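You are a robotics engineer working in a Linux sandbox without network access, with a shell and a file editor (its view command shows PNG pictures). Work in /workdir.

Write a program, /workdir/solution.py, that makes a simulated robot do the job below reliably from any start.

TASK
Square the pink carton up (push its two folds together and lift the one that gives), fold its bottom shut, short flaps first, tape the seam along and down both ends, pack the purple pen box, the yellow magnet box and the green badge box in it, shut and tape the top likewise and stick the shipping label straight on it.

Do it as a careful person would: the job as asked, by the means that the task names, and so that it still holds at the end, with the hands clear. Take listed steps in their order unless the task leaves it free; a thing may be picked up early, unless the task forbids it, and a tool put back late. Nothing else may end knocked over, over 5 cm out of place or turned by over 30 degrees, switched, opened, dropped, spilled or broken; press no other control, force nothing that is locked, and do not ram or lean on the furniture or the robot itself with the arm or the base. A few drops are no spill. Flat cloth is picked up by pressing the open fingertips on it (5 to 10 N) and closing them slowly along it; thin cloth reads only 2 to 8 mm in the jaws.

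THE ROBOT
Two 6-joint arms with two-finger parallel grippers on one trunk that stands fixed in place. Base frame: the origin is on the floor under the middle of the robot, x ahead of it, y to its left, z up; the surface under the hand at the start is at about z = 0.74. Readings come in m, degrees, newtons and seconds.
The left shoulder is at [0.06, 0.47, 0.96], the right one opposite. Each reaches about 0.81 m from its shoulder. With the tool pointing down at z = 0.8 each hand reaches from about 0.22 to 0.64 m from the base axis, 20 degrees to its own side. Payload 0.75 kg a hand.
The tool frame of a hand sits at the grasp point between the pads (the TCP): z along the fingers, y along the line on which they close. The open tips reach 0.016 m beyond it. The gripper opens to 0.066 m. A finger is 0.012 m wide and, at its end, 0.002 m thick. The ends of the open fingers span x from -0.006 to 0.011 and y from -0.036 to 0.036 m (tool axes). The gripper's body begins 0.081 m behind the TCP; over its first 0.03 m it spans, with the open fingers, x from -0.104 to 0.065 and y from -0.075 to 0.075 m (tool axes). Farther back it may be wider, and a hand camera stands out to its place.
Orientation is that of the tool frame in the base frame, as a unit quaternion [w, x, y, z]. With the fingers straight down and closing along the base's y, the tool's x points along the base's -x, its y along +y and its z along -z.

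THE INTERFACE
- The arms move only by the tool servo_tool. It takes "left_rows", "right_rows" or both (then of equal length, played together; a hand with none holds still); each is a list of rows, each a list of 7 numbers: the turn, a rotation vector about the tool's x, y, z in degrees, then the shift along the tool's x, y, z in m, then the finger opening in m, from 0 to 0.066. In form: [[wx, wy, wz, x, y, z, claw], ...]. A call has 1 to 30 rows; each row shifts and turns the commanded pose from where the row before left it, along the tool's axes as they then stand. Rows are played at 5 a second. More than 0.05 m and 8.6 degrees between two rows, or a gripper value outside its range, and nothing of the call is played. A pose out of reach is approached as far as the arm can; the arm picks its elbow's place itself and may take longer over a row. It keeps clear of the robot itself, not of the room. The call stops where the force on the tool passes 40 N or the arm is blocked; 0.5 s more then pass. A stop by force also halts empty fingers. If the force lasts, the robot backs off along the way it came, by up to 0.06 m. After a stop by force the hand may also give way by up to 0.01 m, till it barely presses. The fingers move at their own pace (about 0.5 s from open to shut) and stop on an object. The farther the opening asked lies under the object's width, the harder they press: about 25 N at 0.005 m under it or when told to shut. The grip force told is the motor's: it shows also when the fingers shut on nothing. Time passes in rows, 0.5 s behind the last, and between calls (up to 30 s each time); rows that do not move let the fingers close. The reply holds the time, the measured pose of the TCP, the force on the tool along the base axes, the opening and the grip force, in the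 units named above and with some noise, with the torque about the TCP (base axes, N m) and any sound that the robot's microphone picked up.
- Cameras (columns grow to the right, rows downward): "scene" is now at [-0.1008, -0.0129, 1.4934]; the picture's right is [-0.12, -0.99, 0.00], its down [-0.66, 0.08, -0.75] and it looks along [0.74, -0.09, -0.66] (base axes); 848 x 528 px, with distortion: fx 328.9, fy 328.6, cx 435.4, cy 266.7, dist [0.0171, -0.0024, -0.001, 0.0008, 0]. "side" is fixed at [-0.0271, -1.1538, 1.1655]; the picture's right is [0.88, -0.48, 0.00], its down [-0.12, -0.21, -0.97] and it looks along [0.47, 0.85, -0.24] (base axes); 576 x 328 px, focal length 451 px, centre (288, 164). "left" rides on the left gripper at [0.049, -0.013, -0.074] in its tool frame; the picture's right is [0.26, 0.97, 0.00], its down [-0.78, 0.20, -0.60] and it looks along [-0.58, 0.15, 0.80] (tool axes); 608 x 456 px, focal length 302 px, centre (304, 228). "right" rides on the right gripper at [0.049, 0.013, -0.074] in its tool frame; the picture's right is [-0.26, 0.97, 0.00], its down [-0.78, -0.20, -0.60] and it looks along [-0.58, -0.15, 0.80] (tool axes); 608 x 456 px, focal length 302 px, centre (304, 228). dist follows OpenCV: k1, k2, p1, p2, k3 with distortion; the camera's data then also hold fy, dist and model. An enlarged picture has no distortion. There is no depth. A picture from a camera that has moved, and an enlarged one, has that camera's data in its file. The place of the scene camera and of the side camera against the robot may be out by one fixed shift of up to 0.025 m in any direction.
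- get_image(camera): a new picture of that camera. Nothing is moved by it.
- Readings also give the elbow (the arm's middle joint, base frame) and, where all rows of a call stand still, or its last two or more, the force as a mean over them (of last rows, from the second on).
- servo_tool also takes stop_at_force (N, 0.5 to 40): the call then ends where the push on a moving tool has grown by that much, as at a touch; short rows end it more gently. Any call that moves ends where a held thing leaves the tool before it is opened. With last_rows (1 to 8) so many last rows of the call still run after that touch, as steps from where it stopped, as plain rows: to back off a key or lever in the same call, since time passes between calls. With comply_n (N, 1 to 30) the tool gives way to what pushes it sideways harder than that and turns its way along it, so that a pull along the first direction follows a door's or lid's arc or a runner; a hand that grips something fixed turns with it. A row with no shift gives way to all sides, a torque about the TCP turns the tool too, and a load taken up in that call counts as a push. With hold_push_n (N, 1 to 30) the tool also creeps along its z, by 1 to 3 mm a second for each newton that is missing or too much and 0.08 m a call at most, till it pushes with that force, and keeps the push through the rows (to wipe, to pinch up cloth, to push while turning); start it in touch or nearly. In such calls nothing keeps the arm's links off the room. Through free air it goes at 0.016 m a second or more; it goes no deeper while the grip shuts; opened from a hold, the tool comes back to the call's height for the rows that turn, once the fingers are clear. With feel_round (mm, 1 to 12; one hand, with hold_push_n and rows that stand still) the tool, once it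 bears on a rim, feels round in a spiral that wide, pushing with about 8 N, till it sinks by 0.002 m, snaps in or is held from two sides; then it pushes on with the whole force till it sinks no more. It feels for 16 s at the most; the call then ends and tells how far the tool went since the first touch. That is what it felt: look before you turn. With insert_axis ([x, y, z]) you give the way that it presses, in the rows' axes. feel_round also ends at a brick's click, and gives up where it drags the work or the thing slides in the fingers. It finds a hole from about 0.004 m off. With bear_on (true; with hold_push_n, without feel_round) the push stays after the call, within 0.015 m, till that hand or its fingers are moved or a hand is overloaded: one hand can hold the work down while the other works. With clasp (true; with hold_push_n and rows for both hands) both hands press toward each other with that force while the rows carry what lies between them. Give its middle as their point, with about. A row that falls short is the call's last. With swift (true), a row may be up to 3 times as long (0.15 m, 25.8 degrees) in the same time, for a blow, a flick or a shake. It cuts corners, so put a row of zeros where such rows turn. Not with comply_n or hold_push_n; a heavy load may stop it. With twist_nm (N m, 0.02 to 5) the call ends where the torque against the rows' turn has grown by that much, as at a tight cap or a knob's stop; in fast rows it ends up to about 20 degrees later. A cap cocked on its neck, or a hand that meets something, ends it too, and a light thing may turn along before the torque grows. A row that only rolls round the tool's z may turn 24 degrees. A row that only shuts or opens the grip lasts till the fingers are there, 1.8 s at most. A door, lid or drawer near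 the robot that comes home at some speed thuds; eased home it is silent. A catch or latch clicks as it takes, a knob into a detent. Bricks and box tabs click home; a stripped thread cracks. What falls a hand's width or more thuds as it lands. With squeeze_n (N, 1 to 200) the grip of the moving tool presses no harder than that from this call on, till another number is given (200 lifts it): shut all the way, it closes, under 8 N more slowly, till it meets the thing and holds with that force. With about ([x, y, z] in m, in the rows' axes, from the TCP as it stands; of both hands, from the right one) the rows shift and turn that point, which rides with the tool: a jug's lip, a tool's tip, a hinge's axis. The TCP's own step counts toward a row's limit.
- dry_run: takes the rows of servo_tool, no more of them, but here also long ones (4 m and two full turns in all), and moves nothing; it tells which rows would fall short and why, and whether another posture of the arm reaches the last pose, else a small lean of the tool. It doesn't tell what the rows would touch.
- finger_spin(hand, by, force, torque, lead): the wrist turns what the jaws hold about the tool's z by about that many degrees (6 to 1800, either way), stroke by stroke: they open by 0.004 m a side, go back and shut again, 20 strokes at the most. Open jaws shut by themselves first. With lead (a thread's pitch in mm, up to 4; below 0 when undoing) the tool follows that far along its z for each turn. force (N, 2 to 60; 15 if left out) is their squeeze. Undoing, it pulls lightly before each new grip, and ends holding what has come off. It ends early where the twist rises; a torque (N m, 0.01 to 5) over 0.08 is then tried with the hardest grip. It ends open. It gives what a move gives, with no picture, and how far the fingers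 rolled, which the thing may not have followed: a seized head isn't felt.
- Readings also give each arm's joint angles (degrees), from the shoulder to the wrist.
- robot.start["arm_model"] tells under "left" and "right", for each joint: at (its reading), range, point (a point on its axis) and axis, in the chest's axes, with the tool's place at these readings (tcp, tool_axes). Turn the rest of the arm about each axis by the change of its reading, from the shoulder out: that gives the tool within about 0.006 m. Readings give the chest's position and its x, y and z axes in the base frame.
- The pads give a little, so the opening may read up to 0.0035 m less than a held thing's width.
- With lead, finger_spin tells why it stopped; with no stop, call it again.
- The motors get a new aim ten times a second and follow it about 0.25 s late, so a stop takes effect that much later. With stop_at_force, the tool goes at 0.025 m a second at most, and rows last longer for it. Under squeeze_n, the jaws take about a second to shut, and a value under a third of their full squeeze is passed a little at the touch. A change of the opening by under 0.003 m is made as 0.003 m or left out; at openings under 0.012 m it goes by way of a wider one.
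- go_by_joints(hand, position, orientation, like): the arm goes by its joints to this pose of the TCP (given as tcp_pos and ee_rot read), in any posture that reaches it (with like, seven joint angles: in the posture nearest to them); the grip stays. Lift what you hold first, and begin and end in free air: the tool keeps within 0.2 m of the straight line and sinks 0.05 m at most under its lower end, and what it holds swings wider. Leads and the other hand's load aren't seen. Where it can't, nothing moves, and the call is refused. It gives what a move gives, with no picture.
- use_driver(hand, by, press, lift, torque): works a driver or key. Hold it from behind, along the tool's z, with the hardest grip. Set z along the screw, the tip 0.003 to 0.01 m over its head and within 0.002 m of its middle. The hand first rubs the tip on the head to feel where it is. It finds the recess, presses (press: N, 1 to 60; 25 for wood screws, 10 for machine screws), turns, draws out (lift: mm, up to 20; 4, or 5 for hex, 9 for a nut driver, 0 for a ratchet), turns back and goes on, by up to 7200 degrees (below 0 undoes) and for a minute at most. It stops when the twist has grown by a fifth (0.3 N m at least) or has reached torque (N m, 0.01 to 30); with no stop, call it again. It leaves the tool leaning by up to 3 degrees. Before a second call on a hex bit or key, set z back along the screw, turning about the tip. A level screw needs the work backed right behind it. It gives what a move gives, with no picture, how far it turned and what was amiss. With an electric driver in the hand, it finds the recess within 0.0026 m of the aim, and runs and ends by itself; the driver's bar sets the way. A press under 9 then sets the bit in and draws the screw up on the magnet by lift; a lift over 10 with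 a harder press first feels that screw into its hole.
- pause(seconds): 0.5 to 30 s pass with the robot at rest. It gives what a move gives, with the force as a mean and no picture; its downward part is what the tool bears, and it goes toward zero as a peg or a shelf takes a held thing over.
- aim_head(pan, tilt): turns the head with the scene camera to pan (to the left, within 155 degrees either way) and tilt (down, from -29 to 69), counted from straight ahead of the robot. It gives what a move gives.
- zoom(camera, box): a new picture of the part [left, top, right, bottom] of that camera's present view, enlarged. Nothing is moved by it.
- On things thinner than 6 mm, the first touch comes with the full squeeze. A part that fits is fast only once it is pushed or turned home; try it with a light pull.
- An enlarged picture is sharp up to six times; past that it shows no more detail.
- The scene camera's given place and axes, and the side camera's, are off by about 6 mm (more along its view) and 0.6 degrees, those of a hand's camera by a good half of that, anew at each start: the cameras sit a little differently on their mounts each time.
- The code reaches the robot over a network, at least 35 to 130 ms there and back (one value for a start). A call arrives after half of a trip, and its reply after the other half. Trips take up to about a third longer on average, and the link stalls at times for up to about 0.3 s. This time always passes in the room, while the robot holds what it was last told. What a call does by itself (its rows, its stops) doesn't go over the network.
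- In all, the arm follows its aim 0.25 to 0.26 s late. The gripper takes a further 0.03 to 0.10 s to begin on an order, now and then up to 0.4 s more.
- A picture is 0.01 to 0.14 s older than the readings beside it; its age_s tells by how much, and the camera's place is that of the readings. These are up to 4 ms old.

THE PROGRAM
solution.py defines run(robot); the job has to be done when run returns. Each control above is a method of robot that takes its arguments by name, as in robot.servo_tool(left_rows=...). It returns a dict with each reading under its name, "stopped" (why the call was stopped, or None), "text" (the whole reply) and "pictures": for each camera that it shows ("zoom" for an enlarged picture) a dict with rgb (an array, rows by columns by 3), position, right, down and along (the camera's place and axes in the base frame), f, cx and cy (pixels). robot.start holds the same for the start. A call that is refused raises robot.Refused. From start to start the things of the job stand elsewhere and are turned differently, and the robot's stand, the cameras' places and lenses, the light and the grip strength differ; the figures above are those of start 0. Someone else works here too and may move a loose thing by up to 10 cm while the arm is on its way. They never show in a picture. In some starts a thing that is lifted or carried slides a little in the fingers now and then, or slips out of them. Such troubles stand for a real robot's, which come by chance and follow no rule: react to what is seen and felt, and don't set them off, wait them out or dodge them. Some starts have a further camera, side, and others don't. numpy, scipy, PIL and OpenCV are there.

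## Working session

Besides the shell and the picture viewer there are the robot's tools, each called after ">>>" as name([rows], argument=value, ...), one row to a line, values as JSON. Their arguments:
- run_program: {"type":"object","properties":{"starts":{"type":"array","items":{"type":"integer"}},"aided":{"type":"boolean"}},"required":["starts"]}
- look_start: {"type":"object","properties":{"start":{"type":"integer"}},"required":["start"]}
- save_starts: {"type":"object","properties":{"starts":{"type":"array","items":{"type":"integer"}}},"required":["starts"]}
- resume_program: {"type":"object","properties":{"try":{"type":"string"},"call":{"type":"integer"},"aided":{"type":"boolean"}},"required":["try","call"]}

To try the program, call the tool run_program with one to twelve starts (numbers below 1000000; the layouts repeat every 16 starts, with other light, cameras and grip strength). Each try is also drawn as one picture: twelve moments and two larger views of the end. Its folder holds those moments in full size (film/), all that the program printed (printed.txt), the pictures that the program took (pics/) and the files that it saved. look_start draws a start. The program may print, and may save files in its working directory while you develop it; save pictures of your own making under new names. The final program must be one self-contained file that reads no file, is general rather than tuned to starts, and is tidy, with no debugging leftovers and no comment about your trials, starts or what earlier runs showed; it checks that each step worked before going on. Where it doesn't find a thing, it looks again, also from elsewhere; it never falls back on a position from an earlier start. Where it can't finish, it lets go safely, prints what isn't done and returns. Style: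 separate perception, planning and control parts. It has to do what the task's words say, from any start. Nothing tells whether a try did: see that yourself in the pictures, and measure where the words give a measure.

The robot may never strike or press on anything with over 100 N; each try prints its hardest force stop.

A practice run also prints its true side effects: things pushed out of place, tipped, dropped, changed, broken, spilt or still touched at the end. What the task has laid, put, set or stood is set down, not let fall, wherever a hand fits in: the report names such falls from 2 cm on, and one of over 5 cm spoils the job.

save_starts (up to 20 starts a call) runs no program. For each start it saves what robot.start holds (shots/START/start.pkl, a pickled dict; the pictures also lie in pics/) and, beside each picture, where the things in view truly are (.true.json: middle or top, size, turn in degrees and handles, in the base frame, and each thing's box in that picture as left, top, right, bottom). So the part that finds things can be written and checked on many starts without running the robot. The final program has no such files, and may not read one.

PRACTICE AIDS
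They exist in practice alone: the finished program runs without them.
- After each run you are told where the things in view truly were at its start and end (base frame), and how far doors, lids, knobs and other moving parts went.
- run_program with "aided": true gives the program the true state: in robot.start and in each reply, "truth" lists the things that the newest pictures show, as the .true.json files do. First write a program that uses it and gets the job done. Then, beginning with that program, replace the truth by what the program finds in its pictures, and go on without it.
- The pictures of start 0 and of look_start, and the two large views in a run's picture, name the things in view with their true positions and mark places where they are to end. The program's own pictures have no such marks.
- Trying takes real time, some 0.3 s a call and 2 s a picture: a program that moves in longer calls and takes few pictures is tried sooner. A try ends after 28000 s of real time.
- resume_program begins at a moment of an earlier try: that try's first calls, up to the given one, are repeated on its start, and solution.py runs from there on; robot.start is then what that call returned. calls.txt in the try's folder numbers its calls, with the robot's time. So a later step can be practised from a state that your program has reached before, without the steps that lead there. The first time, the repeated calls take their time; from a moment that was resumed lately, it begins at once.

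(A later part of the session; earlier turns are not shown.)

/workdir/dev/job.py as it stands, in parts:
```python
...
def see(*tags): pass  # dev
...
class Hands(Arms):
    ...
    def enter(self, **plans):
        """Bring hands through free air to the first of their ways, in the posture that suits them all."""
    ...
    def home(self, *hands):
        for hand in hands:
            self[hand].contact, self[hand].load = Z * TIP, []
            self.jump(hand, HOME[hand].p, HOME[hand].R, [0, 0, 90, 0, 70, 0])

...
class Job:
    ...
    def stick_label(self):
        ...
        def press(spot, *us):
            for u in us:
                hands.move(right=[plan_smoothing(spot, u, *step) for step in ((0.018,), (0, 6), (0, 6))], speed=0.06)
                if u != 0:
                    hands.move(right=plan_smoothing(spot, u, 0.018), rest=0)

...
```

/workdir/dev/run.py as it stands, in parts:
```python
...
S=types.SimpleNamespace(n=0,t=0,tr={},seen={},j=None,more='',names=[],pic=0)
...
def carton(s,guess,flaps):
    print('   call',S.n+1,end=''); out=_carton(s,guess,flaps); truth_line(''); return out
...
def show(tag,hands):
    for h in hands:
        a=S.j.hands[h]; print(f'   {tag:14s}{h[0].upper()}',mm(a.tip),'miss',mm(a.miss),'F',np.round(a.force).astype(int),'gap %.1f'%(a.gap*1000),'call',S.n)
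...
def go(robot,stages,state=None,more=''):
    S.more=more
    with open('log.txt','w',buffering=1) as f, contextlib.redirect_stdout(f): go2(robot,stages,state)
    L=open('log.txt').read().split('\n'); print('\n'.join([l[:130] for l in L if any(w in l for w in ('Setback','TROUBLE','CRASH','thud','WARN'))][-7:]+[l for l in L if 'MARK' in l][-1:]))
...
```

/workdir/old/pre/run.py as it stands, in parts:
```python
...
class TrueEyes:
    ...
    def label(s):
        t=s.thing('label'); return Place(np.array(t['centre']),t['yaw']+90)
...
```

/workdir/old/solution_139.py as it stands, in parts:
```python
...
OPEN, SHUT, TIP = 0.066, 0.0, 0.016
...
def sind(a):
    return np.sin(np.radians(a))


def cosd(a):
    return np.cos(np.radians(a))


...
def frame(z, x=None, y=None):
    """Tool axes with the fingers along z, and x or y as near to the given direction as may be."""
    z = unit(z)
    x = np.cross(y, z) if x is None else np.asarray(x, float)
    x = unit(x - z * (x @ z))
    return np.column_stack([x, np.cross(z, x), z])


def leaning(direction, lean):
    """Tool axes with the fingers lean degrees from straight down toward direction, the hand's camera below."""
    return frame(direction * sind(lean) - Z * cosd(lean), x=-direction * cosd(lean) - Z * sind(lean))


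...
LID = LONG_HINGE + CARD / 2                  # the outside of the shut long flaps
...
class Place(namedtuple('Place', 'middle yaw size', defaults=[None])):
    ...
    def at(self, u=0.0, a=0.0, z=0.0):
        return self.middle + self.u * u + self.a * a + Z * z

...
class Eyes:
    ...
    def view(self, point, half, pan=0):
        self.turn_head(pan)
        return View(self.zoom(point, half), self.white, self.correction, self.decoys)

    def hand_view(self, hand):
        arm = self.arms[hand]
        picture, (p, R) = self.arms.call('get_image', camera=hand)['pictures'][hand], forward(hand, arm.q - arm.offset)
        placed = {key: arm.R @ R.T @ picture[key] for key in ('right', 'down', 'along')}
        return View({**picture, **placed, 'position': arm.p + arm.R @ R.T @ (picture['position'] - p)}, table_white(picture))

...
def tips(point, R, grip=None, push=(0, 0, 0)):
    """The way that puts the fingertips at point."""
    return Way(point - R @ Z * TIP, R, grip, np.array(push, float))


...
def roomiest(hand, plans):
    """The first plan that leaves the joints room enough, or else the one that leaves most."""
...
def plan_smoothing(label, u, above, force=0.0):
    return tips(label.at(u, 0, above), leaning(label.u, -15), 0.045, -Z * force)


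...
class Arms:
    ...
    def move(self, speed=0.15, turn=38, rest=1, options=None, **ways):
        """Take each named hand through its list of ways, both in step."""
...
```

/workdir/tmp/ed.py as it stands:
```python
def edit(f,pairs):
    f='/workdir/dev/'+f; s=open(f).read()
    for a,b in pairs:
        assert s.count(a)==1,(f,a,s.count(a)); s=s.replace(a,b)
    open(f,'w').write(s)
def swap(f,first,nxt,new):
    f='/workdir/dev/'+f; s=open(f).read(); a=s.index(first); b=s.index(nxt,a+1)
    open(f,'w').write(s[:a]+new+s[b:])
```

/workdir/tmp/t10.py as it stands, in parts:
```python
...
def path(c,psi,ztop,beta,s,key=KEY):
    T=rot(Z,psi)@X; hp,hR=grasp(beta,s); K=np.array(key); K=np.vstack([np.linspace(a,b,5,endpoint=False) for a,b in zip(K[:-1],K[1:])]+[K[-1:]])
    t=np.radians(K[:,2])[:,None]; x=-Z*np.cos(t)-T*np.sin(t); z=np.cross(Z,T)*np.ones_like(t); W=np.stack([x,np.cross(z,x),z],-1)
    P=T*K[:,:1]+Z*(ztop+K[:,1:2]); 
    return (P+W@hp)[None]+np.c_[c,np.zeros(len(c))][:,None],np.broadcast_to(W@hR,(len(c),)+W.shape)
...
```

View /workdir/tmp/s.png

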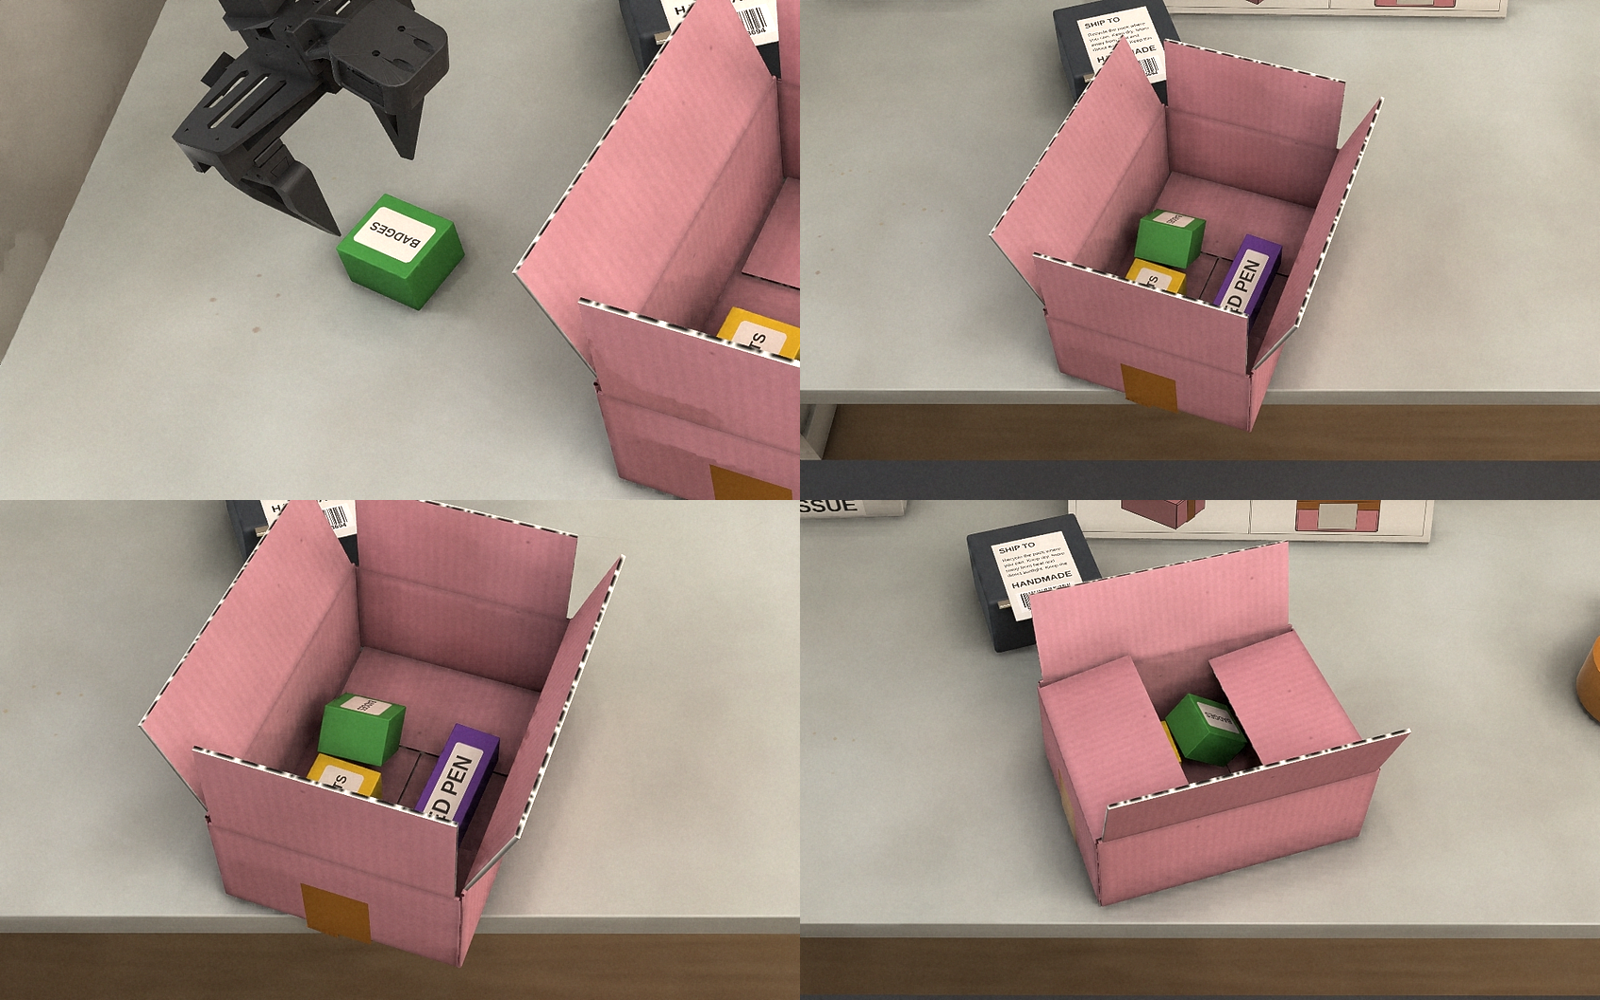

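```bash
cd /workdir; cat dev/run.py; for s in 95 89 94; do echo == $s; tail -22 runs/138_start$s/log.txt | cut -c1-220; done
```

```text
"""Development runner: logs, marks for resuming, truth beside the program's own findings."""
import contextlib, pickle, time, traceback, types
import job, vision, core, cart, gunx, geo
from job import *
np.set_printoptions(precision=3,suppress=True,linewidth=220,legacy='1.25')
mm=lambda v:np.round(np.asarray(v)*1000).astype(int)
S=types.SimpleNamespace(n=0,t=0,tr={},seen={},j=None,more='',names=[],pic=0)
_call=core.Arms.call
def call(s,name,**kw):
    robot=s.robot; box={}
    class Spy:
        Refused=robot.Refused
        def __getattr__(_,n):
            def f(**k):
                S.n+=1; box['r']=r=getattr(robot,n)(**k); return r
            return f
    s.robot=Spy()
    try: return _call(s,name,**kw)
    finally:
        s.robot=robot; r=box.get('r')
        if r is not None:
            S.t=r.get('t',S.t)
            if 'truth' in r: S.tr={t['name']:t for t in r['truth']}; S.seen.update(S.tr)
            if r.get('stopped'): print('   STOP call',S.n,str(r['stopped'])[:150])
            odd=[l[:160] for l in r['text'].split('\n') if name in('servo_tool','go_by_joints','pause') and not l.startswith(('left_','right_','chest','head','t:','left joints','right joints','stops so far','stopped'))]
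            if odd: print('   NOTE',' '.join(odd).replace('heard: ',''))
            if (name=='zoom' or kw.get('camera') in HANDS) and S.j is not None and hasattr(S.j.eyes,'white') and S.j.eyes.correction.any():
                pickle.dump(dict(pic=list(r['pictures'].values())[0],truth=S.tr,white=S.j.eyes.white,cam=S.j.eyes.correction,arms={h:(a.p,a.R,a.q,a.gap) for h,a in s.arm.items()}),open(f'v{S.n:03d}.pkl','wb'))
        else: print('   REFUSED',name)
core.Arms.call=call
def truth_line(tag):
    try:
        c,R,th=cart.pose(S.tr)
        print('     true',tag,mm(c),'hd %.0f'%heading(R[:,0]),'e',np.round(R[:,2],2),'th %.0f'%th,' '.join(''.join(w[0] for w in n.split()[2:4])+':%.0f'%t['now'] for n,t in sorted(S.tr.items()) if n.endswith('flap') and abs(t['now'])>2))
    except Exception as e: pass
_carton=Eyes.carton
def carton(s,guess,flaps):
    print('   call',S.n+1,end=''); out=_carton(s,guess,flaps); truth_line(''); return out
Eyes.carton=carton
def show(tag,hands):
    for h in hands:
        a=S.j.hands[h]; print(f'   {tag:14s}{h[0].upper()}',mm(a.tip),'miss',mm(a.miss),'F',np.round(a.force).astype(int),'gap %.1f'%(a.gap*1000),'call',S.n)
def mark(name):
    S.names.append(name); name+=str(S.names.count(name)) if S.names.count(name)>1 else ''
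    j=S.j; robot=j.hands.robot; j.hands.robot=None
    pickle.dump(dict(job=j,n=S.n,names=S.names,seen=S.seen),open(name+'.pkl','wb')); j.hands.robot=robot; print('MARK',name,'call',S.n,'t %.0f'%S.t)
class B:
    tr=property(lambda s:S.tr); pos=lambda s,h:S.j.hands[h].p; ori=lambda s,h:S.j.hands[h].R
def see(tag,*a):
    j=S.j
    if tag=='mark': return mark(a[0])
    if tag=='setback':
        j.eyes.view(*j.eyes.WHOLE) if hasattr(j.eyes,'white') else 0; return truth_line('setback call %d'%S.n)
    if tag=='pressed':
        l,r=j.hands['left'],j.hands['right']; return print('   pressed',a[1],'d',mm(np.linalg.norm(l.tip-r.tip)))
    if tag=='gun rolled':
        g,st=a[:2]; st=tuple(round(float(x),3) for x in st); r=g.arm; c=j.carton; Bm=np.array([c.u,c.a,Z])
        print('   roll',str(st).replace(' ',''),'tw%.0f'%a[2],'miss',mm(Bm@r.miss),'track',mm(Bm@(g.track.middle-c.middle)),'F',np.round(Bm@r.force).astype(int),'gap %.1f'%(r.gap*1000),'%.0fN'%r.reading['right_finger_force'],'call',S.n,end=' ')
        if 'gun' in S.more:
            j.eyes.view(r.tip+Z*0.05,0.17)
            try:
                cc,R,th=cart.pose(S.tr); P,tl,ro=gunx.truegun(B(),-c.u); print('true',mm(Bm@(P-cc-Z*LID)),'tilt %.0f roll %.0f'%(tl,ro),'mv',mm(Bm@(cc-c.middle))[:2],end='')
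            except Exception as e: pass
        return print()
    show(tag,a)
    if 'peek' in S.more: j.eyes.view(j.hands[a[0]].tip,0.2); truth_line(tag)
job.see=see
ALL='survey clear_table stand_up seal turn_over purple yellow green seal2 stick_label tidy_gun'.split()
def go(robot,stages,state=None,more=''):
    S.more=more
    with open('log.txt','w',buffering=1) as f, contextlib.redirect_stdout(f): go2(robot,stages,state)
    L=open('log.txt').read().split('\n'); print('\n'.join([l[:130] for l in L if any(w in l for w in ('Setback','TROUBLE','CRASH','thud','WARN'))][-7:]+[l for l in L if 'MARK' in l][-1:]))
def go2(robot,stages,state):
    S.tr={t['name']:t for t in robot.start.get('truth',[])}; S.seen=dict(S.tr); S.n=0; S.names=[]
    if state:
        d=pickle.load(open(state,'rb')); S.j=j=d['job']; j.hands.robot=robot; getattr(j,'gun',j).__dict__.setdefault('taken',False); S.n,S.names,S.seen=d['n'],d['names'],d['seen']
    else: S.j=j=Job(robot)
    steps=dict(zip(ALL,(s for _,s in j.steps())))
    if isinstance(stages,str):
        out=[]
        for w in stages.split():
            if '..' in w: a,z=w.split('..'); out+=ALL[ALL.index(a) if a else 0:ALL.index(z)+1 if z else None]
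            else: out.append(w)
        stages=out
    for st in stages:
        name=st if isinstance(st,str) else st.__name__
        try: (steps.get(st) or getattr(j,st))() if isinstance(st,str) else st(j)
        except Trouble as e: print('TROUBLE',name,e); j.withdraw(); return
        except Exception as e: print('CRASH',repr(e),[(f.name,f.lineno) for f in traceback.extract_tb(e.__traceback__)][-3:]); return
        mark(name.rstrip('2'))
== 95
   NOTE snap
   roll (-0.136,-0.05,38.0,3.0) tw-18 miss [-2 -4 -8] track [-2  0  0] F [-7  2 -8] gap 28.3 26N call 581 
   gun laid      R [ 440 -534  748] miss [-4  0 -1] F [2 1 3] gap 21.8 call 589
   call 593   carton [0.033] [ 403. -101.] [-26.  90.  95.  91.  85.  85.]
     true  [ 401 -104  792] hd 154 e [ 0.01  0.   -1.  ] th 90 ft:90 lt:95
   tape aaaaaaaaaaaaaaaaaaaaaaaaaaaaaaaaaaaaaaaaaaaaaaaaaaaaaaaa
   tape 8ccccccccccccccccccc
   tape ccccccccccc
   tape 96cccccccccccccccccc
   tape ccccccccccc
MARK seal2 call 599 t 1087
   call 600   carton [0.033] [ 403. -101.] [-26.  90.  96.  91.  85.  85.]
     true  [ 401 -104  792] hd 154 e [ 0.01  0.   -1.  ] th 90 ft:90 lt:95
   label on carton None Place(middle=array([ 0.403, -0.101,  0.793]), yaw=-25.665642776679917, size=(0.248, 0.17800000000000002))
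   label pinched L [559 119 819] miss [ 2 -2  4] F [-7  5  7] gap 0.6 call 609
   label over    L [ 360 -126  926] miss [-1 -1 -1] F [ 0 -1  0] gap 0.3 call 613
   call 630   carton [0.039] [ 403. -101.] [-26.  90.  95.  91.  85.  85.]
     true  [ 401 -104  792] hd 154 e [ 0.01  0.   -1.  ] th 90 ft:90 lt:95
   label on carton Place(middle=array([ 0.383, -0.134,  0.847]), yaw=-26.152045398799018, size=None) Place(middle=array([ 0.403, -0.101,  0.793]), yaw=-25.665642776679917, size=(0.248, 0.17800000000000002))
MARK stick_label call 631 t 1137
   gun misfit [0.17] [ 0.648 -0.533  0.769] [0. 0. 1.]
MARK tidy_gun call 632 t 1137
== 89
   roll (-0.136,-0.05,48.0,3.0) tw-18 miss [-13   4  -4] track [-6  0  3] F [-9  1 -7] gap 29.2 22N call 497 
   NOTE snap
   gun laid      R [ 438 -536  747] miss [ 0  0 -3] F [0 1 5] gap 22.0 call 505
   call 509   carton [0.037] [ 393. -107.] [-23.  90.  98.  91.  85.  91.]
     true  [ 396 -108  792] hd 158 e [ 0.01  0.   -1.  ] th 90 ft:90 lt:97
   tape aaaaaaaaaaaaaaaaaaaaaaaaaaaaaaaaaaaaaaaaaaaaaaaaaaaaaaaa
   tape cccccccccccccccccccc
   tape ccccccccccc
   tape ab6ccccccccccccccccc
   tape ccccccccccc
MARK seal2 call 515 t 923
   call 516   carton [0.038] [ 393. -107.] [-23.  90.  98.  91.  85.  90.]
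     true  [ 396 -108  792] hd 158 e [ 0.01  0.   -1.  ] th 90 ft:90 lt:97
   label on carton None Place(middle=array([ 0.393, -0.107,  0.793]), yaw=-22.574641503908847, size=(0.248, 0.17800000000000002))
   label pinched L [577 105 815] miss [2 2 0] F [-7  5  4] gap 1.2 call 525
   label over    L [ 354 -132  926] miss [ 1  1 -1] F [ 0 -1  1] gap 0.0 call 529
   call 546   carton [0.045] [ 393. -106.] [-23.  90.  99.  91.  85.  89.]
     true  [ 395 -108  792] hd 158 e [ 0.01  0.   -1.  ] th 90 ft:90 lt:97
   label on carton Place(middle=array([ 0.375, -0.142,  0.847]), yaw=-22.80748425191878, size=None) Place(middle=array([ 0.393, -0.106,  0.793]), yaw=-22.658948771131627, size=(0.248, 0.17800000000000002))
MARK stick_label call 547 t 974
   gun misfit [0.19] [ 0.648 -0.533  0.769] [0. 0. 1.]
MARK tidy_gun call 548 t 974
== 94
   roll (-0.136,-0.05,48.0,3.0) tw-2 miss [-3  2 -3] track [0 0 3] F [-5  3 -7] gap 24.2 33N call 585 
   NOTE snap
   gun laid      R [ 447 -537  749] miss [1 1 1] F [1 1 5] gap 21.6 call 593
   call 597   carton [0.024] [397. -99.] [-21.  90.  95.  91.  85.  88.]
     true  [ 396 -100  792] hd 159 e [ 0.01  0.   -1.  ] th 90 ft:90 lt:97
   tape aaaaaaaaaaaaaaaaaaaaaaaaaaaaaaaaaaaaaaaaaaaaaaaaaaaaaaaa
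   tape 7ccccccccccccccccccc
   tape ccccccccccc
   tape bbbbbbbbbbbbbbbbbbbb
   tape bbbbbbbbbbb
MARK seal2 call 603 t 1131
   call 604   carton [0.026] [397. -99.] [-21.  90.  96.  91.  85.  88.]
     true  [ 396 -100  792] hd 159 e [ 0.01  0.   -1.  ] th 90 ft:90 lt:97
   label on carton None Place(middle=array([ 0.397, -0.099,  0.793]), yaw=-21.33561540756238, size=(0.248, 0.17800000000000002))
   label pinched L [590 145 824] miss [ 3 -1  9] F [-7  4  7] gap 0.0 call 613
   label over    L [ 358 -125  921] miss [ 1  1 -6] F [ 1 -3  0] gap 0.0 call 617
   call 634   carton [0.029] [397. -99.] [-21.  90.  99.  92.  85.  88.]
     true  [396 -99 792] hd 159 e [ 0.01  0.   -1.  ] th 90 ft:90 lt:97
   label on carton Place(middle=array([ 0.379, -0.136,  0.847]), yaw=-21.810768811737347, size=None) Place(middle=array([ 0.397, -0.099,  0.793]), yaw=-21.432957674131227, size=(0.248, 0.17800000000000002))
MARK stick_label call 635 t 1181
   gun misfit [0.16] [ 0.645 -0.545  0.769] [0. 0. 1.]
MARK tidy_gun call 636 t 1181
```

```bash
cd /workdir; grep -c Setback runs/138_start89/log.txt; python3 - <<'E'
import sys; sys.path.insert(0,'tmp')
from ed import edit
edit('job.py',[("""for step in ((0.018,), (0, 6), (0, 6))], speed=0.06)
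""","""for step in ((0.018,), (0, 6), (0, 6))], speed=0.06)
                see('smoothed', 'right')  # dev
""")])
E
cat > tmp/exp_label.py <<'E'
import sys; sys.path.insert(0,'/workdir/dev')
from run import *
import run as R
def snap(j,tag):
    v=j.eyes.view(j.stuck.middle,0.075); t=S.tr.get('shipping label'); print('SNAP',tag,S.n,t and t.get('middle'))
    cv2.imwrite(f'lab_{tag}.png',np.clip(v.rgb[:,:,::-1]*190,0,255).astype(np.uint8))
def low(j,tag):
    c=j.stuck._replace(yaw=j.carton.yaw)
    way=tips(c.at(-0.1,0.0,0.035),leaning(c.u,60),OPEN)
    plan=roomiest('left',[[tips(c.at(-0.1,0.0,z),frame(c.u*cosd(t)-Z*sind(t),x=-c.a*s),OPEN) for z in (0.1,0.02)] for t in (18,28) for s in (1,)])
    j.hands.enter(left=plan); j.hands.move(left=plan[1]); v=j.eyes.hand_view('left'); cv2.imwrite(f'low_{tag}.png',np.clip(v.rgb[:,:,::-1]*190,0,255).astype(np.uint8))
    j.hands.move(left=plan[0]); j.hands.home('left')
def again(j):
    snap(j,'a'); low(j,'a')
    h=j.hands; spot=j.stuck._replace(yaw=j.carton.yaw,middle=np.r_[j.stuck.middle[:2],j.carton.middle[2]+LID])
    h.enter(right=[plan_smoothing(spot,0.04,0.08),plan_smoothing(spot,-0.05,0)])
    for u in (0.045,0,-0.03,-0.047):
        h.move(right=[plan_smoothing(spot,u,*s) for s in ((0.018,),(0,9),(0,9))],speed=0.06,rest=3); show('again %g'%u,['right'])
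        h.move(right=plan_smoothing(spot,u,0.018),rest=0)
    h.move(right=plan_smoothing(spot,-0.04,0.1)); h.home('right'); snap(j,'b'); low(j,'b')
def run(robot): go(robot,['stick_label',again],STATE,'')
E
cat > solution.py <<'E'
import sys; sys.path[:0]=['/workdir/dev','/workdir/tmp']
import exp_label
exp_label.STATE='/workdir/runs/138_start89/seal2.pkl'
def run(robot): exp_label.run(robot)
E
```

```text
1
```

>>> resume_program(try="138_start89", call=515, aided=true)

```text
start 89: the program ran to its end; ended at 1021 s after 61 calls; force stops 0; side effects: none; picture: runs/140_start89/film.png
truly, at the start (base frame, m): pink carton middle [0.47, -0.13, 0.742], turned -101.0 degrees; purple pen box middle [0.525, 0.25, 0.755], turned 92.0 degrees; pink carton inside top [0.427, -0.122, 0.828], turned -101.0 degrees; yellow magnet box middle [0.37, 0.09, 0.756], turned -6.0 degrees; green badge box middle [0.396, 0.209, 0.758], turned -87.0 degrees; shipping label middle [0.618, 0.085, 0.815], turned -115.0 degrees; pink carton front bottom flap middle [0.378, -0.112, 0.742], turned to 0.0 degrees (shut 90.0, open 0.0); pink carton left bottom flap middle [0.389, -0.078, 0.749], turned to 0.0 degrees (shut 90.0, open 0.0); pink carton left wall middle [0.477, -0.096, 0.749], turned to 2.0 degrees (shut 90.0, open 0.0); pink carton back bottom flap middle [0.345, -0.279, 0.752], turned to 0.0 degrees (shut 90.0, open 0.0); pink carton back wall middle [0.438, -0.297, 0.752], turned to 178.0 degrees (shut 90.0, open 0.0); pink carton right bottom flap middle [0.342, -0.314, 0.745], turned to -0.0 degrees (shut 90.0, open 0.0); pink carton left top flap middle [0.565, -0.113, 0.749], turned to 0.0 degrees (shut 90.0, open 0.0); pink carton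 front top flap middle [0.562, -0.148, 0.742], turned to 0.0 degrees (shut 90.0, open 0.0); pink carton back top flap middle [0.53, -0.315, 0.752], turned to 0.0 degrees (shut 90.0, open 0.0); label feeder middle [0.642, 0.074, 0.777], turned -115.0 degrees
truly, at the end (base frame, m): pink carton middle [0.363, -0.187, 0.792], turned 157.0 degrees; purple pen box middle [0.346, -0.132, 0.762], turned 157.0 degrees; pink carton inside top [0.397, -0.108, 0.748], turned 157.0 degrees; yellow magnet box middle [0.352, -0.053, 0.763], turned -24.0 degrees; green badge box middle [0.421, -0.082, 0.764], turned -27.0 degrees; shipping label middle [0.376, -0.143, 0.845], turned -113.0 degrees; teal tape gun middle [0.502, -0.511, 0.769], turned 9.0 degrees; pink carton front top flap middle [0.38, -0.148, 0.843], turned to 90.2 degrees (shut 90.0, open 0.0); pink carton left top flap middle [0.466, -0.139, 0.834], turned to 96.8 degrees (shut 90.0, open 0.0)
truly, parts that move: pink carton front bottom flap turns from 90 (shut) to 0 (open) degrees: 0 at the start, -35.6 to 90.3 on the way, 90 at the end; pink carton left bottom flap turns from 90 (shut) to 0 (open) degrees: 0 at the start, 0 to 148.3 on the way, 89.7 at the end; pink carton left wall turns from 90 (shut) to 0 (open) degrees: 2 at the start, 2 to 135 on the way, 87.7 at the end; pink carton back bottom flap turns from 90 (shut) to 0 (open) degrees: 0 at the start, -38.4 to 90.4 on the way, 90 at the end; pink carton back wall turns from 90 (shut) to 0 (open) degrees: 178 at the start, 45 to 178 on the way, 92.3 at the end; pink carton right bottom flap turns from 90 (shut) to 0 (open) degrees: -0 at the start, -0 to 159.1 on the way, 89.7 at the end; pink carton left top flap turns from 90 (shut) to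 0 (open) degrees: 0 at the start, 0 to 158.4 on the way, 96.8 at the end; pink carton front top flap turns from 90 (shut) to 0 (open) degrees: 0 at the start, -41.2 to 90.4 on the way, 90.2 at the end
MARK again call 576 t 1021
```

```bash
cd /workdir; cut -c1-170 runs/140_start89/log.txt; cd runs/140_start89; python3 - <<'E'
import cv2,numpy as np
r=lambda n:cv2.resize(cv2.imread(n+'.png'),(800,540))
cv2.imwrite('/workdir/tmp/s.png',np.vstack([np.hstack([r('lab_a'),r('lab_b')]),np.hstack([r('low_a'),r('low_b')])]))
E
```

```text
   call 516   carton [0.037] [ 393. -107.] [-23.  90.  99.  92.  85.  91.]
     true  [ 396 -108  792] hd 157 e [ 0.01  0.   -1.  ] th 90 ft:90 lt:97
   label on carton None Place(middle=array([ 0.393, -0.107,  0.793]), yaw=-22.609451595407158, size=(0.248, 0.17800000000000002))
   label pinched L [578 103 819] miss [3 0 4] F [-6  4  5] gap 0.4 call 525
   label over    L [ 354 -133  927] miss [0 0 0] F [0 0 1] gap 0.0 call 529
   smoothed      R [ 413 -158  844] miss [-2  0 -3] F [0 0 8] gap 45.2 call 534
   smoothed      R [ 378 -144  844] miss [ 0 -2 -3] F [0 0 6] gap 45.2 call 536
   smoothed      R [ 341 -130  844] miss [ 0 -3 -3] F [ 0 -1  7] gap 44.8 call 542
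   call 546   carton [0.047] [ 393. -106.] [-23.  90.  97.  93.  85.  91.]
     true  [ 396 -107  792] hd 157 e [ 0.01  0.   -1.  ] th 90 ft:90 lt:97
   label on carton Place(middle=array([ 0.374, -0.142,  0.847]), yaw=-22.661935205718592, size=None) Place(middle=array([ 0.393, -0.106,  0.793]), yaw=-23.075277129833818
MARK stick_label call 547 t 974
SNAP a 548 None
   again 0.045   R [ 414 -162  843] miss [-1 -2 -4] F [ 0  0 13] gap 44.8 call 559
   again 0       R [ 374 -145  844] miss [-1 -3 -3] F [ 0  0 14] gap 44.4 call 561
   again -0.03   R [ 347 -133  844] miss [ 0 -3 -3] F [ 1 -1 14] gap 44.4 call 563
   again -0.047  R [ 332 -127  844] miss [ 1 -4 -3] F [ 1 -2 14] gap 44.4 call 565
SNAP b 569 None
MARK again call 576 t 1021
```

View /workdir/tmp/s.png

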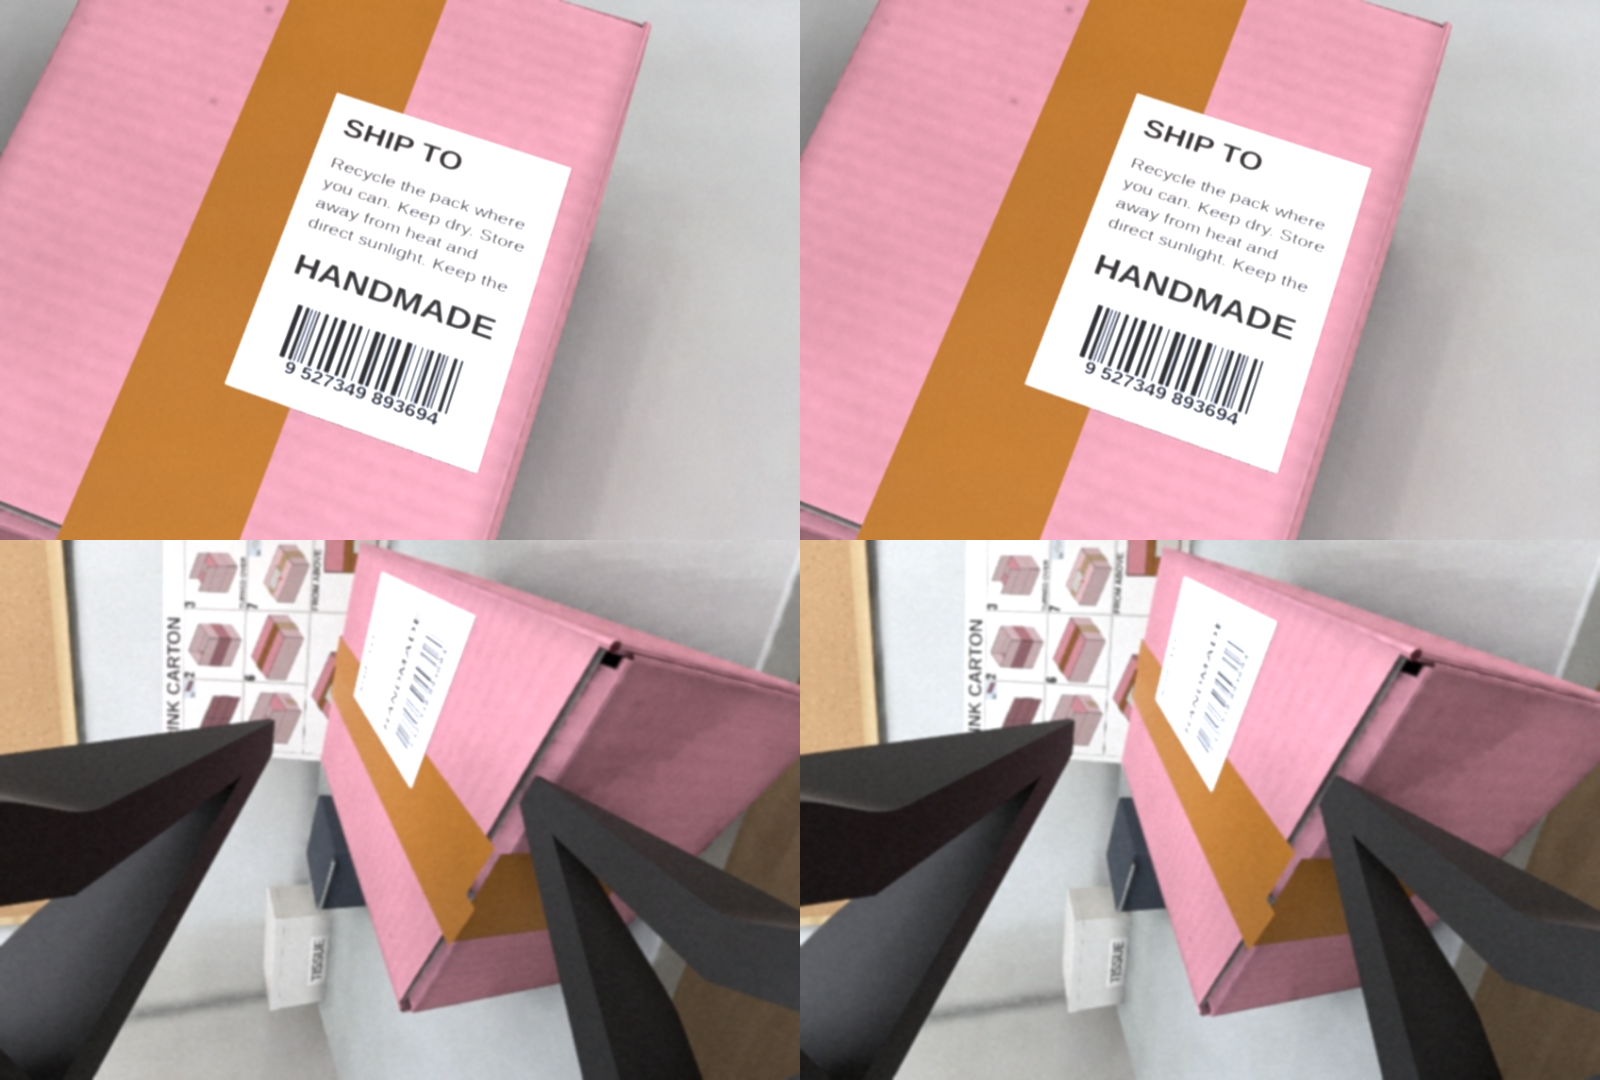

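```bash
cd /workdir; cat >> tmp/exp_label.py <<'E'
def variant(skip=False,dz=0.0,du=0.0):
    import job as J
    ps,pl=J.plan_smoothing,J.plan_labelling
    if skip: J.plan_smoothing=lambda l,u,above,force=0.0: ps(l,u,0.018 if u<-0.03 and force else above,0.0 if u<-0.03 else force)
    def pl2(label,carton):
        t,p,l=pl(label,carton)
        t=t[:2]+[t[2]._replace(p=t[2].p+label.u*du)]; p=[p[0]._replace(p=p[0].p+label.u*du)]+p[1:]
        l=[w._replace(p=w.p+carton.u*du+Z*dz*(k in (4,5))) for k,w in enumerate(l)]
        return t,p,l
    J.plan_labelling=pl2
E
cat > tmp/mk_lab.sh <<'E'
cat > /workdir/solution.py <<F
import sys; sys.path[:0]=['/workdir/dev','/workdir/tmp']
import exp_label
exp_label.STATE='/workdir/runs/138_start89/seal2.pkl'
def run(robot): exp_label.variant($1); exp_label.run(robot)
F
E
cat > tmp/lab_show.py <<'E'
import cv2,numpy as np,sys
rows=[]
for d in sys.argv[1:]:
    r=lambda n,b:cv2.resize(cv2.imread(f'/workdir/runs/{d}_start89/{n}.png')[b],(460,400),interpolation=cv2.INTER_CUBIC)
    a,b=np.s_[60:500,200:660],np.s_[0:260,220:480]
    rows.append(np.hstack([r('lab_a',a),r('low_a',b),r('lab_b',a),r('low_b',b)]))
cv2.imwrite('/workdir/tmp/s.png',np.vstack(rows))
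E
bash tmp/mk_lab.sh "skip=True"
```

```text
(no output)
```

>>> resume_program(try="138_start89", call=515, aided=true)

```text
start 89: the program ran to its end; ended at 1021 s after 61 calls; force stops 0; side effects: none; picture: runs/141_start89/film.png
truly, at the start (base frame, m): pink carton middle [0.47, -0.13, 0.742], turned -101.0 degrees; purple pen box middle [0.525, 0.25, 0.755], turned 92.0 degrees; pink carton inside top [0.427, -0.122, 0.828], turned -101.0 degrees; yellow magnet box middle [0.37, 0.09, 0.756], turned -6.0 degrees; green badge box middle [0.396, 0.209, 0.758], turned -87.0 degrees; shipping label middle [0.618, 0.085, 0.815], turned -115.0 degrees; pink carton front bottom flap middle [0.378, -0.112, 0.742], turned to 0.0 degrees (shut 90.0, open 0.0); pink carton left bottom flap middle [0.389, -0.078, 0.749], turned to 0.0 degrees (shut 90.0, open 0.0); pink carton left wall middle [0.477, -0.096, 0.749], turned to 2.0 degrees (shut 90.0, open 0.0); pink carton back bottom flap middle [0.345, -0.279, 0.752], turned to 0.0 degrees (shut 90.0, open 0.0); pink carton back wall middle [0.438, -0.297, 0.752], turned to 178.0 degrees (shut 90.0, open 0.0); pink carton right bottom flap middle [0.342, -0.314, 0.745], turned to -0.0 degrees (shut 90.0, open 0.0); pink carton left top flap middle [0.565, -0.113, 0.749], turned to 0.0 degrees (shut 90.0, open 0.0); pink carton front top flap middle [0.562, -0.148, 0.742], turned to 0.0 degrees (shut 90.0, open 0.0); pink carton back top flap middle [0.53, -0.315, 0.752], turned to 0.0 degrees (shut 90.0, open 0.0); label feeder middle [0.642, 0.074, 0.777], turned -115.0 degrees
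truly, at the end (base frame, m): pink carton middle [0.363, -0.187, 0.792], turned 157.0 degrees; shipping label middle [0.378, -0.143, 0.845], turned -112.0 degrees; teal tape gun middle [0.502, -0.511, 0.769], turned 9.0 degrees; pink carton front top flap middle [0.38, -0.148, 0.843], turned to 90.2 degrees (shut 90.0, open 0.0); pink carton left top flap middle [0.466, -0.139, 0.834], turned to 96.8 degrees (shut 90.0, open 0.0)
truly, parts that move: pink carton front bottom flap turns from 90 (shut) to 0 (open) degrees: 0 at the start, 0 to 90 on the way, 90 at the end; pink carton left bottom flap turns from 90 (shut) to 0 (open) degrees: 0 at the start, 0 to 0 on the way, 0 at the end; pink carton left wall turns from 90 (shut) to 0 (open) degrees: 2 at the start, 2 to 87.7 on the way, 87.7 at the end; pink carton back bottom flap turns from 90 (shut) to 0 (open) degrees: 0 at the start, 0 to 90 on the way, 90 at the end; pink carton back wall turns from 90 (shut) to 0 (open) degrees: 178 at the start, 92.3 to 178 on the way, 92.3 at the end; pink carton right bottom flap turns from 90 (shut) to 0 (open) degrees: -0 at the start, -0 to -0 on the way, -0 at the end; pink carton left top flap turns from 90 (shut) to 0 (open) degrees: 0 at the start, 0 to 96.8 on the way, 96.8 at the end; pink carton front top flap turns from 90 (shut) to 0 (open) degrees: 0 at the start, 0 to 90.2 on the way, 90.2 at the end
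MARK again call 576 t 1021
```

```bash
cd /workdir; bash tmp/mk_lab.sh "dz=-0.005"
```

```text
(no output)
```

>>> resume_program(try="138_start89", call=515, aided=true)

```text
start 89: the program ran to its end; ended at 1022 s after 61 calls; force stops 0; side effects: none; picture: runs/142_start89/film.png
truly, at the start (base frame, m): pink carton middle [0.47, -0.13, 0.742], turned -101.0 degrees; purple pen box middle [0.525, 0.25, 0.755], turned 92.0 degrees; pink carton inside top [0.427, -0.122, 0.828], turned -101.0 degrees; yellow magnet box middle [0.37, 0.09, 0.756], turned -6.0 degrees; green badge box middle [0.396, 0.209, 0.758], turned -87.0 degrees; shipping label middle [0.618, 0.085, 0.815], turned -115.0 degrees; pink carton front bottom flap middle [0.378, -0.112, 0.742], turned to 0.0 degrees (shut 90.0, open 0.0); pink carton left bottom flap middle [0.389, -0.078, 0.749], turned to 0.0 degrees (shut 90.0, open 0.0); pink carton left wall middle [0.477, -0.096, 0.749], turned to 2.0 degrees (shut 90.0, open 0.0); pink carton back bottom flap middle [0.345, -0.279, 0.752], turned to 0.0 degrees (shut 90.0, open 0.0); pink carton back wall middle [0.438, -0.297, 0.752], turned to 178.0 degrees (shut 90.0, open 0.0); pink carton right bottom flap middle [0.342, -0.314, 0.745], turned to -0.0 degrees (shut 90.0, open 0.0); pink carton left top flap middle [0.565, -0.113, 0.749], turned to 0.0 degrees (shut 90.0, open 0.0); pink carton front top flap middle [0.562, -0.148, 0.742], turned to 0.0 degrees (shut 90.0, open 0.0); pink carton back top flap middle [0.53, -0.315, 0.752], turned to 0.0 degrees (shut 90.0, open 0.0); label feeder middle [0.642, 0.074, 0.777], turned -115.0 degrees
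truly, at the end (base frame, m): pink carton middle [0.363, -0.188, 0.792], turned 157.0 degrees; shipping label middle [0.378, -0.143, 0.845], turned -113.0 degrees; teal tape gun middle [0.502, -0.511, 0.769], turned 9.0 degrees; pink carton front top flap middle [0.38, -0.148, 0.843], turned to 90.2 degrees (shut 90.0, open 0.0); pink carton left top flap middle [0.466, -0.14, 0.834], turned to 96.8 degrees (shut 90.0, open 0.0)
truly, parts that move: pink carton front bottom flap turns from 90 (shut) to 0 (open) degrees: 0 at the start, 0 to 90 on the way, 90 at the end; pink carton left bottom flap turns from 90 (shut) to 0 (open) degrees: 0 at the start, 0 to 0 on the way, 0 at the end; pink carton left wall turns from 90 (shut) to 0 (open) degrees: 2 at the start, 2 to 87.7 on the way, 87.7 at the end; pink carton back bottom flap turns from 90 (shut) to 0 (open) degrees: 0 at the start, 0 to 90 on the way, 90 at the end; pink carton back wall turns from 90 (shut) to 0 (open) degrees: 178 at the start, 92.3 to 178 on the way, 92.3 at the end; pink carton right bottom flap turns from 90 (shut) to 0 (open) degrees: -0 at the start, -0 to -0 on the way, -0 at the end; pink carton left top flap turns from 90 (shut) to 0 (open) degrees: 0 at the start, 0 to 96.8 on the way, 96.8 at the end; pink carton front top flap turns from 90 (shut) to 0 (open) degrees: 0 at the start, 0 to 90.2 on the way, 90.2 at the end
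MARK again call 576 t 1022
```

```bash
cd /workdir; bash tmp/mk_lab.sh "dz=0.005"
```

```text
(no output)
```

>>> resume_program(try="138_start89", call=515, aided=true)

```text
start 89: the program ran to its end; ended at 1022 s after 61 calls; force stops 0; side effects: none; picture: runs/143_start89/film.png
truly, at the start (base frame, m): pink carton middle [0.47, -0.13, 0.742], turned -101.0 degrees; purple pen box middle [0.525, 0.25, 0.755], turned 92.0 degrees; pink carton inside top [0.427, -0.122, 0.828], turned -101.0 degrees; yellow magnet box middle [0.37, 0.09, 0.756], turned -6.0 degrees; green badge box middle [0.396, 0.209, 0.758], turned -87.0 degrees; shipping label middle [0.618, 0.085, 0.815], turned -115.0 degrees; pink carton front bottom flap middle [0.378, -0.112, 0.742], turned to 0.0 degrees (shut 90.0, open 0.0); pink carton left bottom flap middle [0.389, -0.078, 0.749], turned to 0.0 degrees (shut 90.0, open 0.0); pink carton left wall middle [0.477, -0.096, 0.749], turned to 2.0 degrees (shut 90.0, open 0.0); pink carton back bottom flap middle [0.345, -0.279, 0.752], turned to 0.0 degrees (shut 90.0, open 0.0); pink carton back wall middle [0.438, -0.297, 0.752], turned to 178.0 degrees (shut 90.0, open 0.0); pink carton right bottom flap middle [0.342, -0.314, 0.745], turned to -0.0 degrees (shut 90.0, open 0.0); pink carton left top flap middle [0.565, -0.113, 0.749], turned to 0.0 degrees (shut 90.0, open 0.0); pink carton front top flap middle [0.562, -0.148, 0.742], turned to 0.0 degrees (shut 90.0, open 0.0); pink carton back top flap middle [0.53, -0.315, 0.752], turned to 0.0 degrees (shut 90.0, open 0.0); label feeder middle [0.642, 0.074, 0.777], turned -115.0 degrees
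truly, at the end (base frame, m): pink carton middle [0.363, -0.188, 0.792], turned 157.0 degrees; shipping label middle [0.374, -0.142, 0.845], turned -112.0 degrees; teal tape gun middle [0.502, -0.511, 0.769], turned 9.0 degrees; pink carton front top flap middle [0.38, -0.148, 0.843], turned to 90.2 degrees (shut 90.0, open 0.0); pink carton left top flap middle [0.467, -0.14, 0.834], turned to 96.8 degrees (shut 90.0, open 0.0)
truly, parts that move: pink carton front bottom flap turns from 90 (shut) to 0 (open) degrees: 0 at the start, 0 to 90 on the way, 90 at the end; pink carton left bottom flap turns from 90 (shut) to 0 (open) degrees: 0 at the start, 0 to 0 on the way, 0 at the end; pink carton left wall turns from 90 (shut) to 0 (open) degrees: 2 at the start, 2 to 87.7 on the way, 87.7 at the end; pink carton back bottom flap turns from 90 (shut) to 0 (open) degrees: 0 at the start, 0 to 90 on the way, 90 at the end; pink carton back wall turns from 90 (shut) to 0 (open) degrees: 178 at the start, 92.3 to 178 on the way, 92.3 at the end; pink carton right bottom flap turns from 90 (shut) to 0 (open) degrees: -0 at the start, -0 to -0 on the way, -0 at the end; pink carton left top flap turns from 90 (shut) to 0 (open) degrees: 0 at the start, 0 to 96.8 on the way, 96.8 at the end; pink carton front top flap turns from 90 (shut) to 0 (open) degrees: 0 at the start, 0 to 90.2 on the way, 90.2 at the end
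MARK again call 576 t 1022
```

```bash
cd /workdir; cp old/solution_139.py solution.py; python3 tmp/lab_show.py 141 142 143; grep -h "smoothed\|pinched\|TROUBLE\|Setback" runs/14[123]_start89/log.txt | cut -c1-100
```

```text
   label pinched L [576 104 814] miss [ 1  2 -1] F [-7  5  5] gap 1.2 call 525
   smoothed      R [ 414 -156  844] miss [-2  2 -3] F [ 1  0 11] gap 45.2 call 534
   smoothed      R [ 378 -143  844] miss [-1  0 -3] F [0 0 6] gap 45.2 call 536
   smoothed      R [ 343 -128  861] miss [ 2 -1 -4] F [3 3 0] gap 44.8 call 542
   label pinched L [579 104 819] miss [4 1 4] F [-5  4  5] gap 0.0 call 525
   smoothed      R [ 413 -158  843] miss [-2  0 -4] F [ 0 -1  7] gap 44.8 call 534
   smoothed      R [ 378 -144  844] miss [ 0 -2 -3] F [ 0 -1  8] gap 44.8 call 536
   smoothed      R [ 342 -130  844] miss [ 1 -3 -3] F [ 0 -1  8] gap 44.8 call 542
   label pinched L [579 103 819] miss [4 0 4] F [-6  4  5] gap 0.4 call 525
   smoothed      R [ 414 -156  844] miss [-1  1 -3] F [1 0 7] gap 45.2 call 534
   smoothed      R [ 379 -144  846] miss [ 0 -1 -1] F [0 0 8] gap 45.2 call 536
   smoothed      R [ 342 -129  844] miss [ 1 -2 -3] F [ 0 -2  8] gap 44.8 call 542
```

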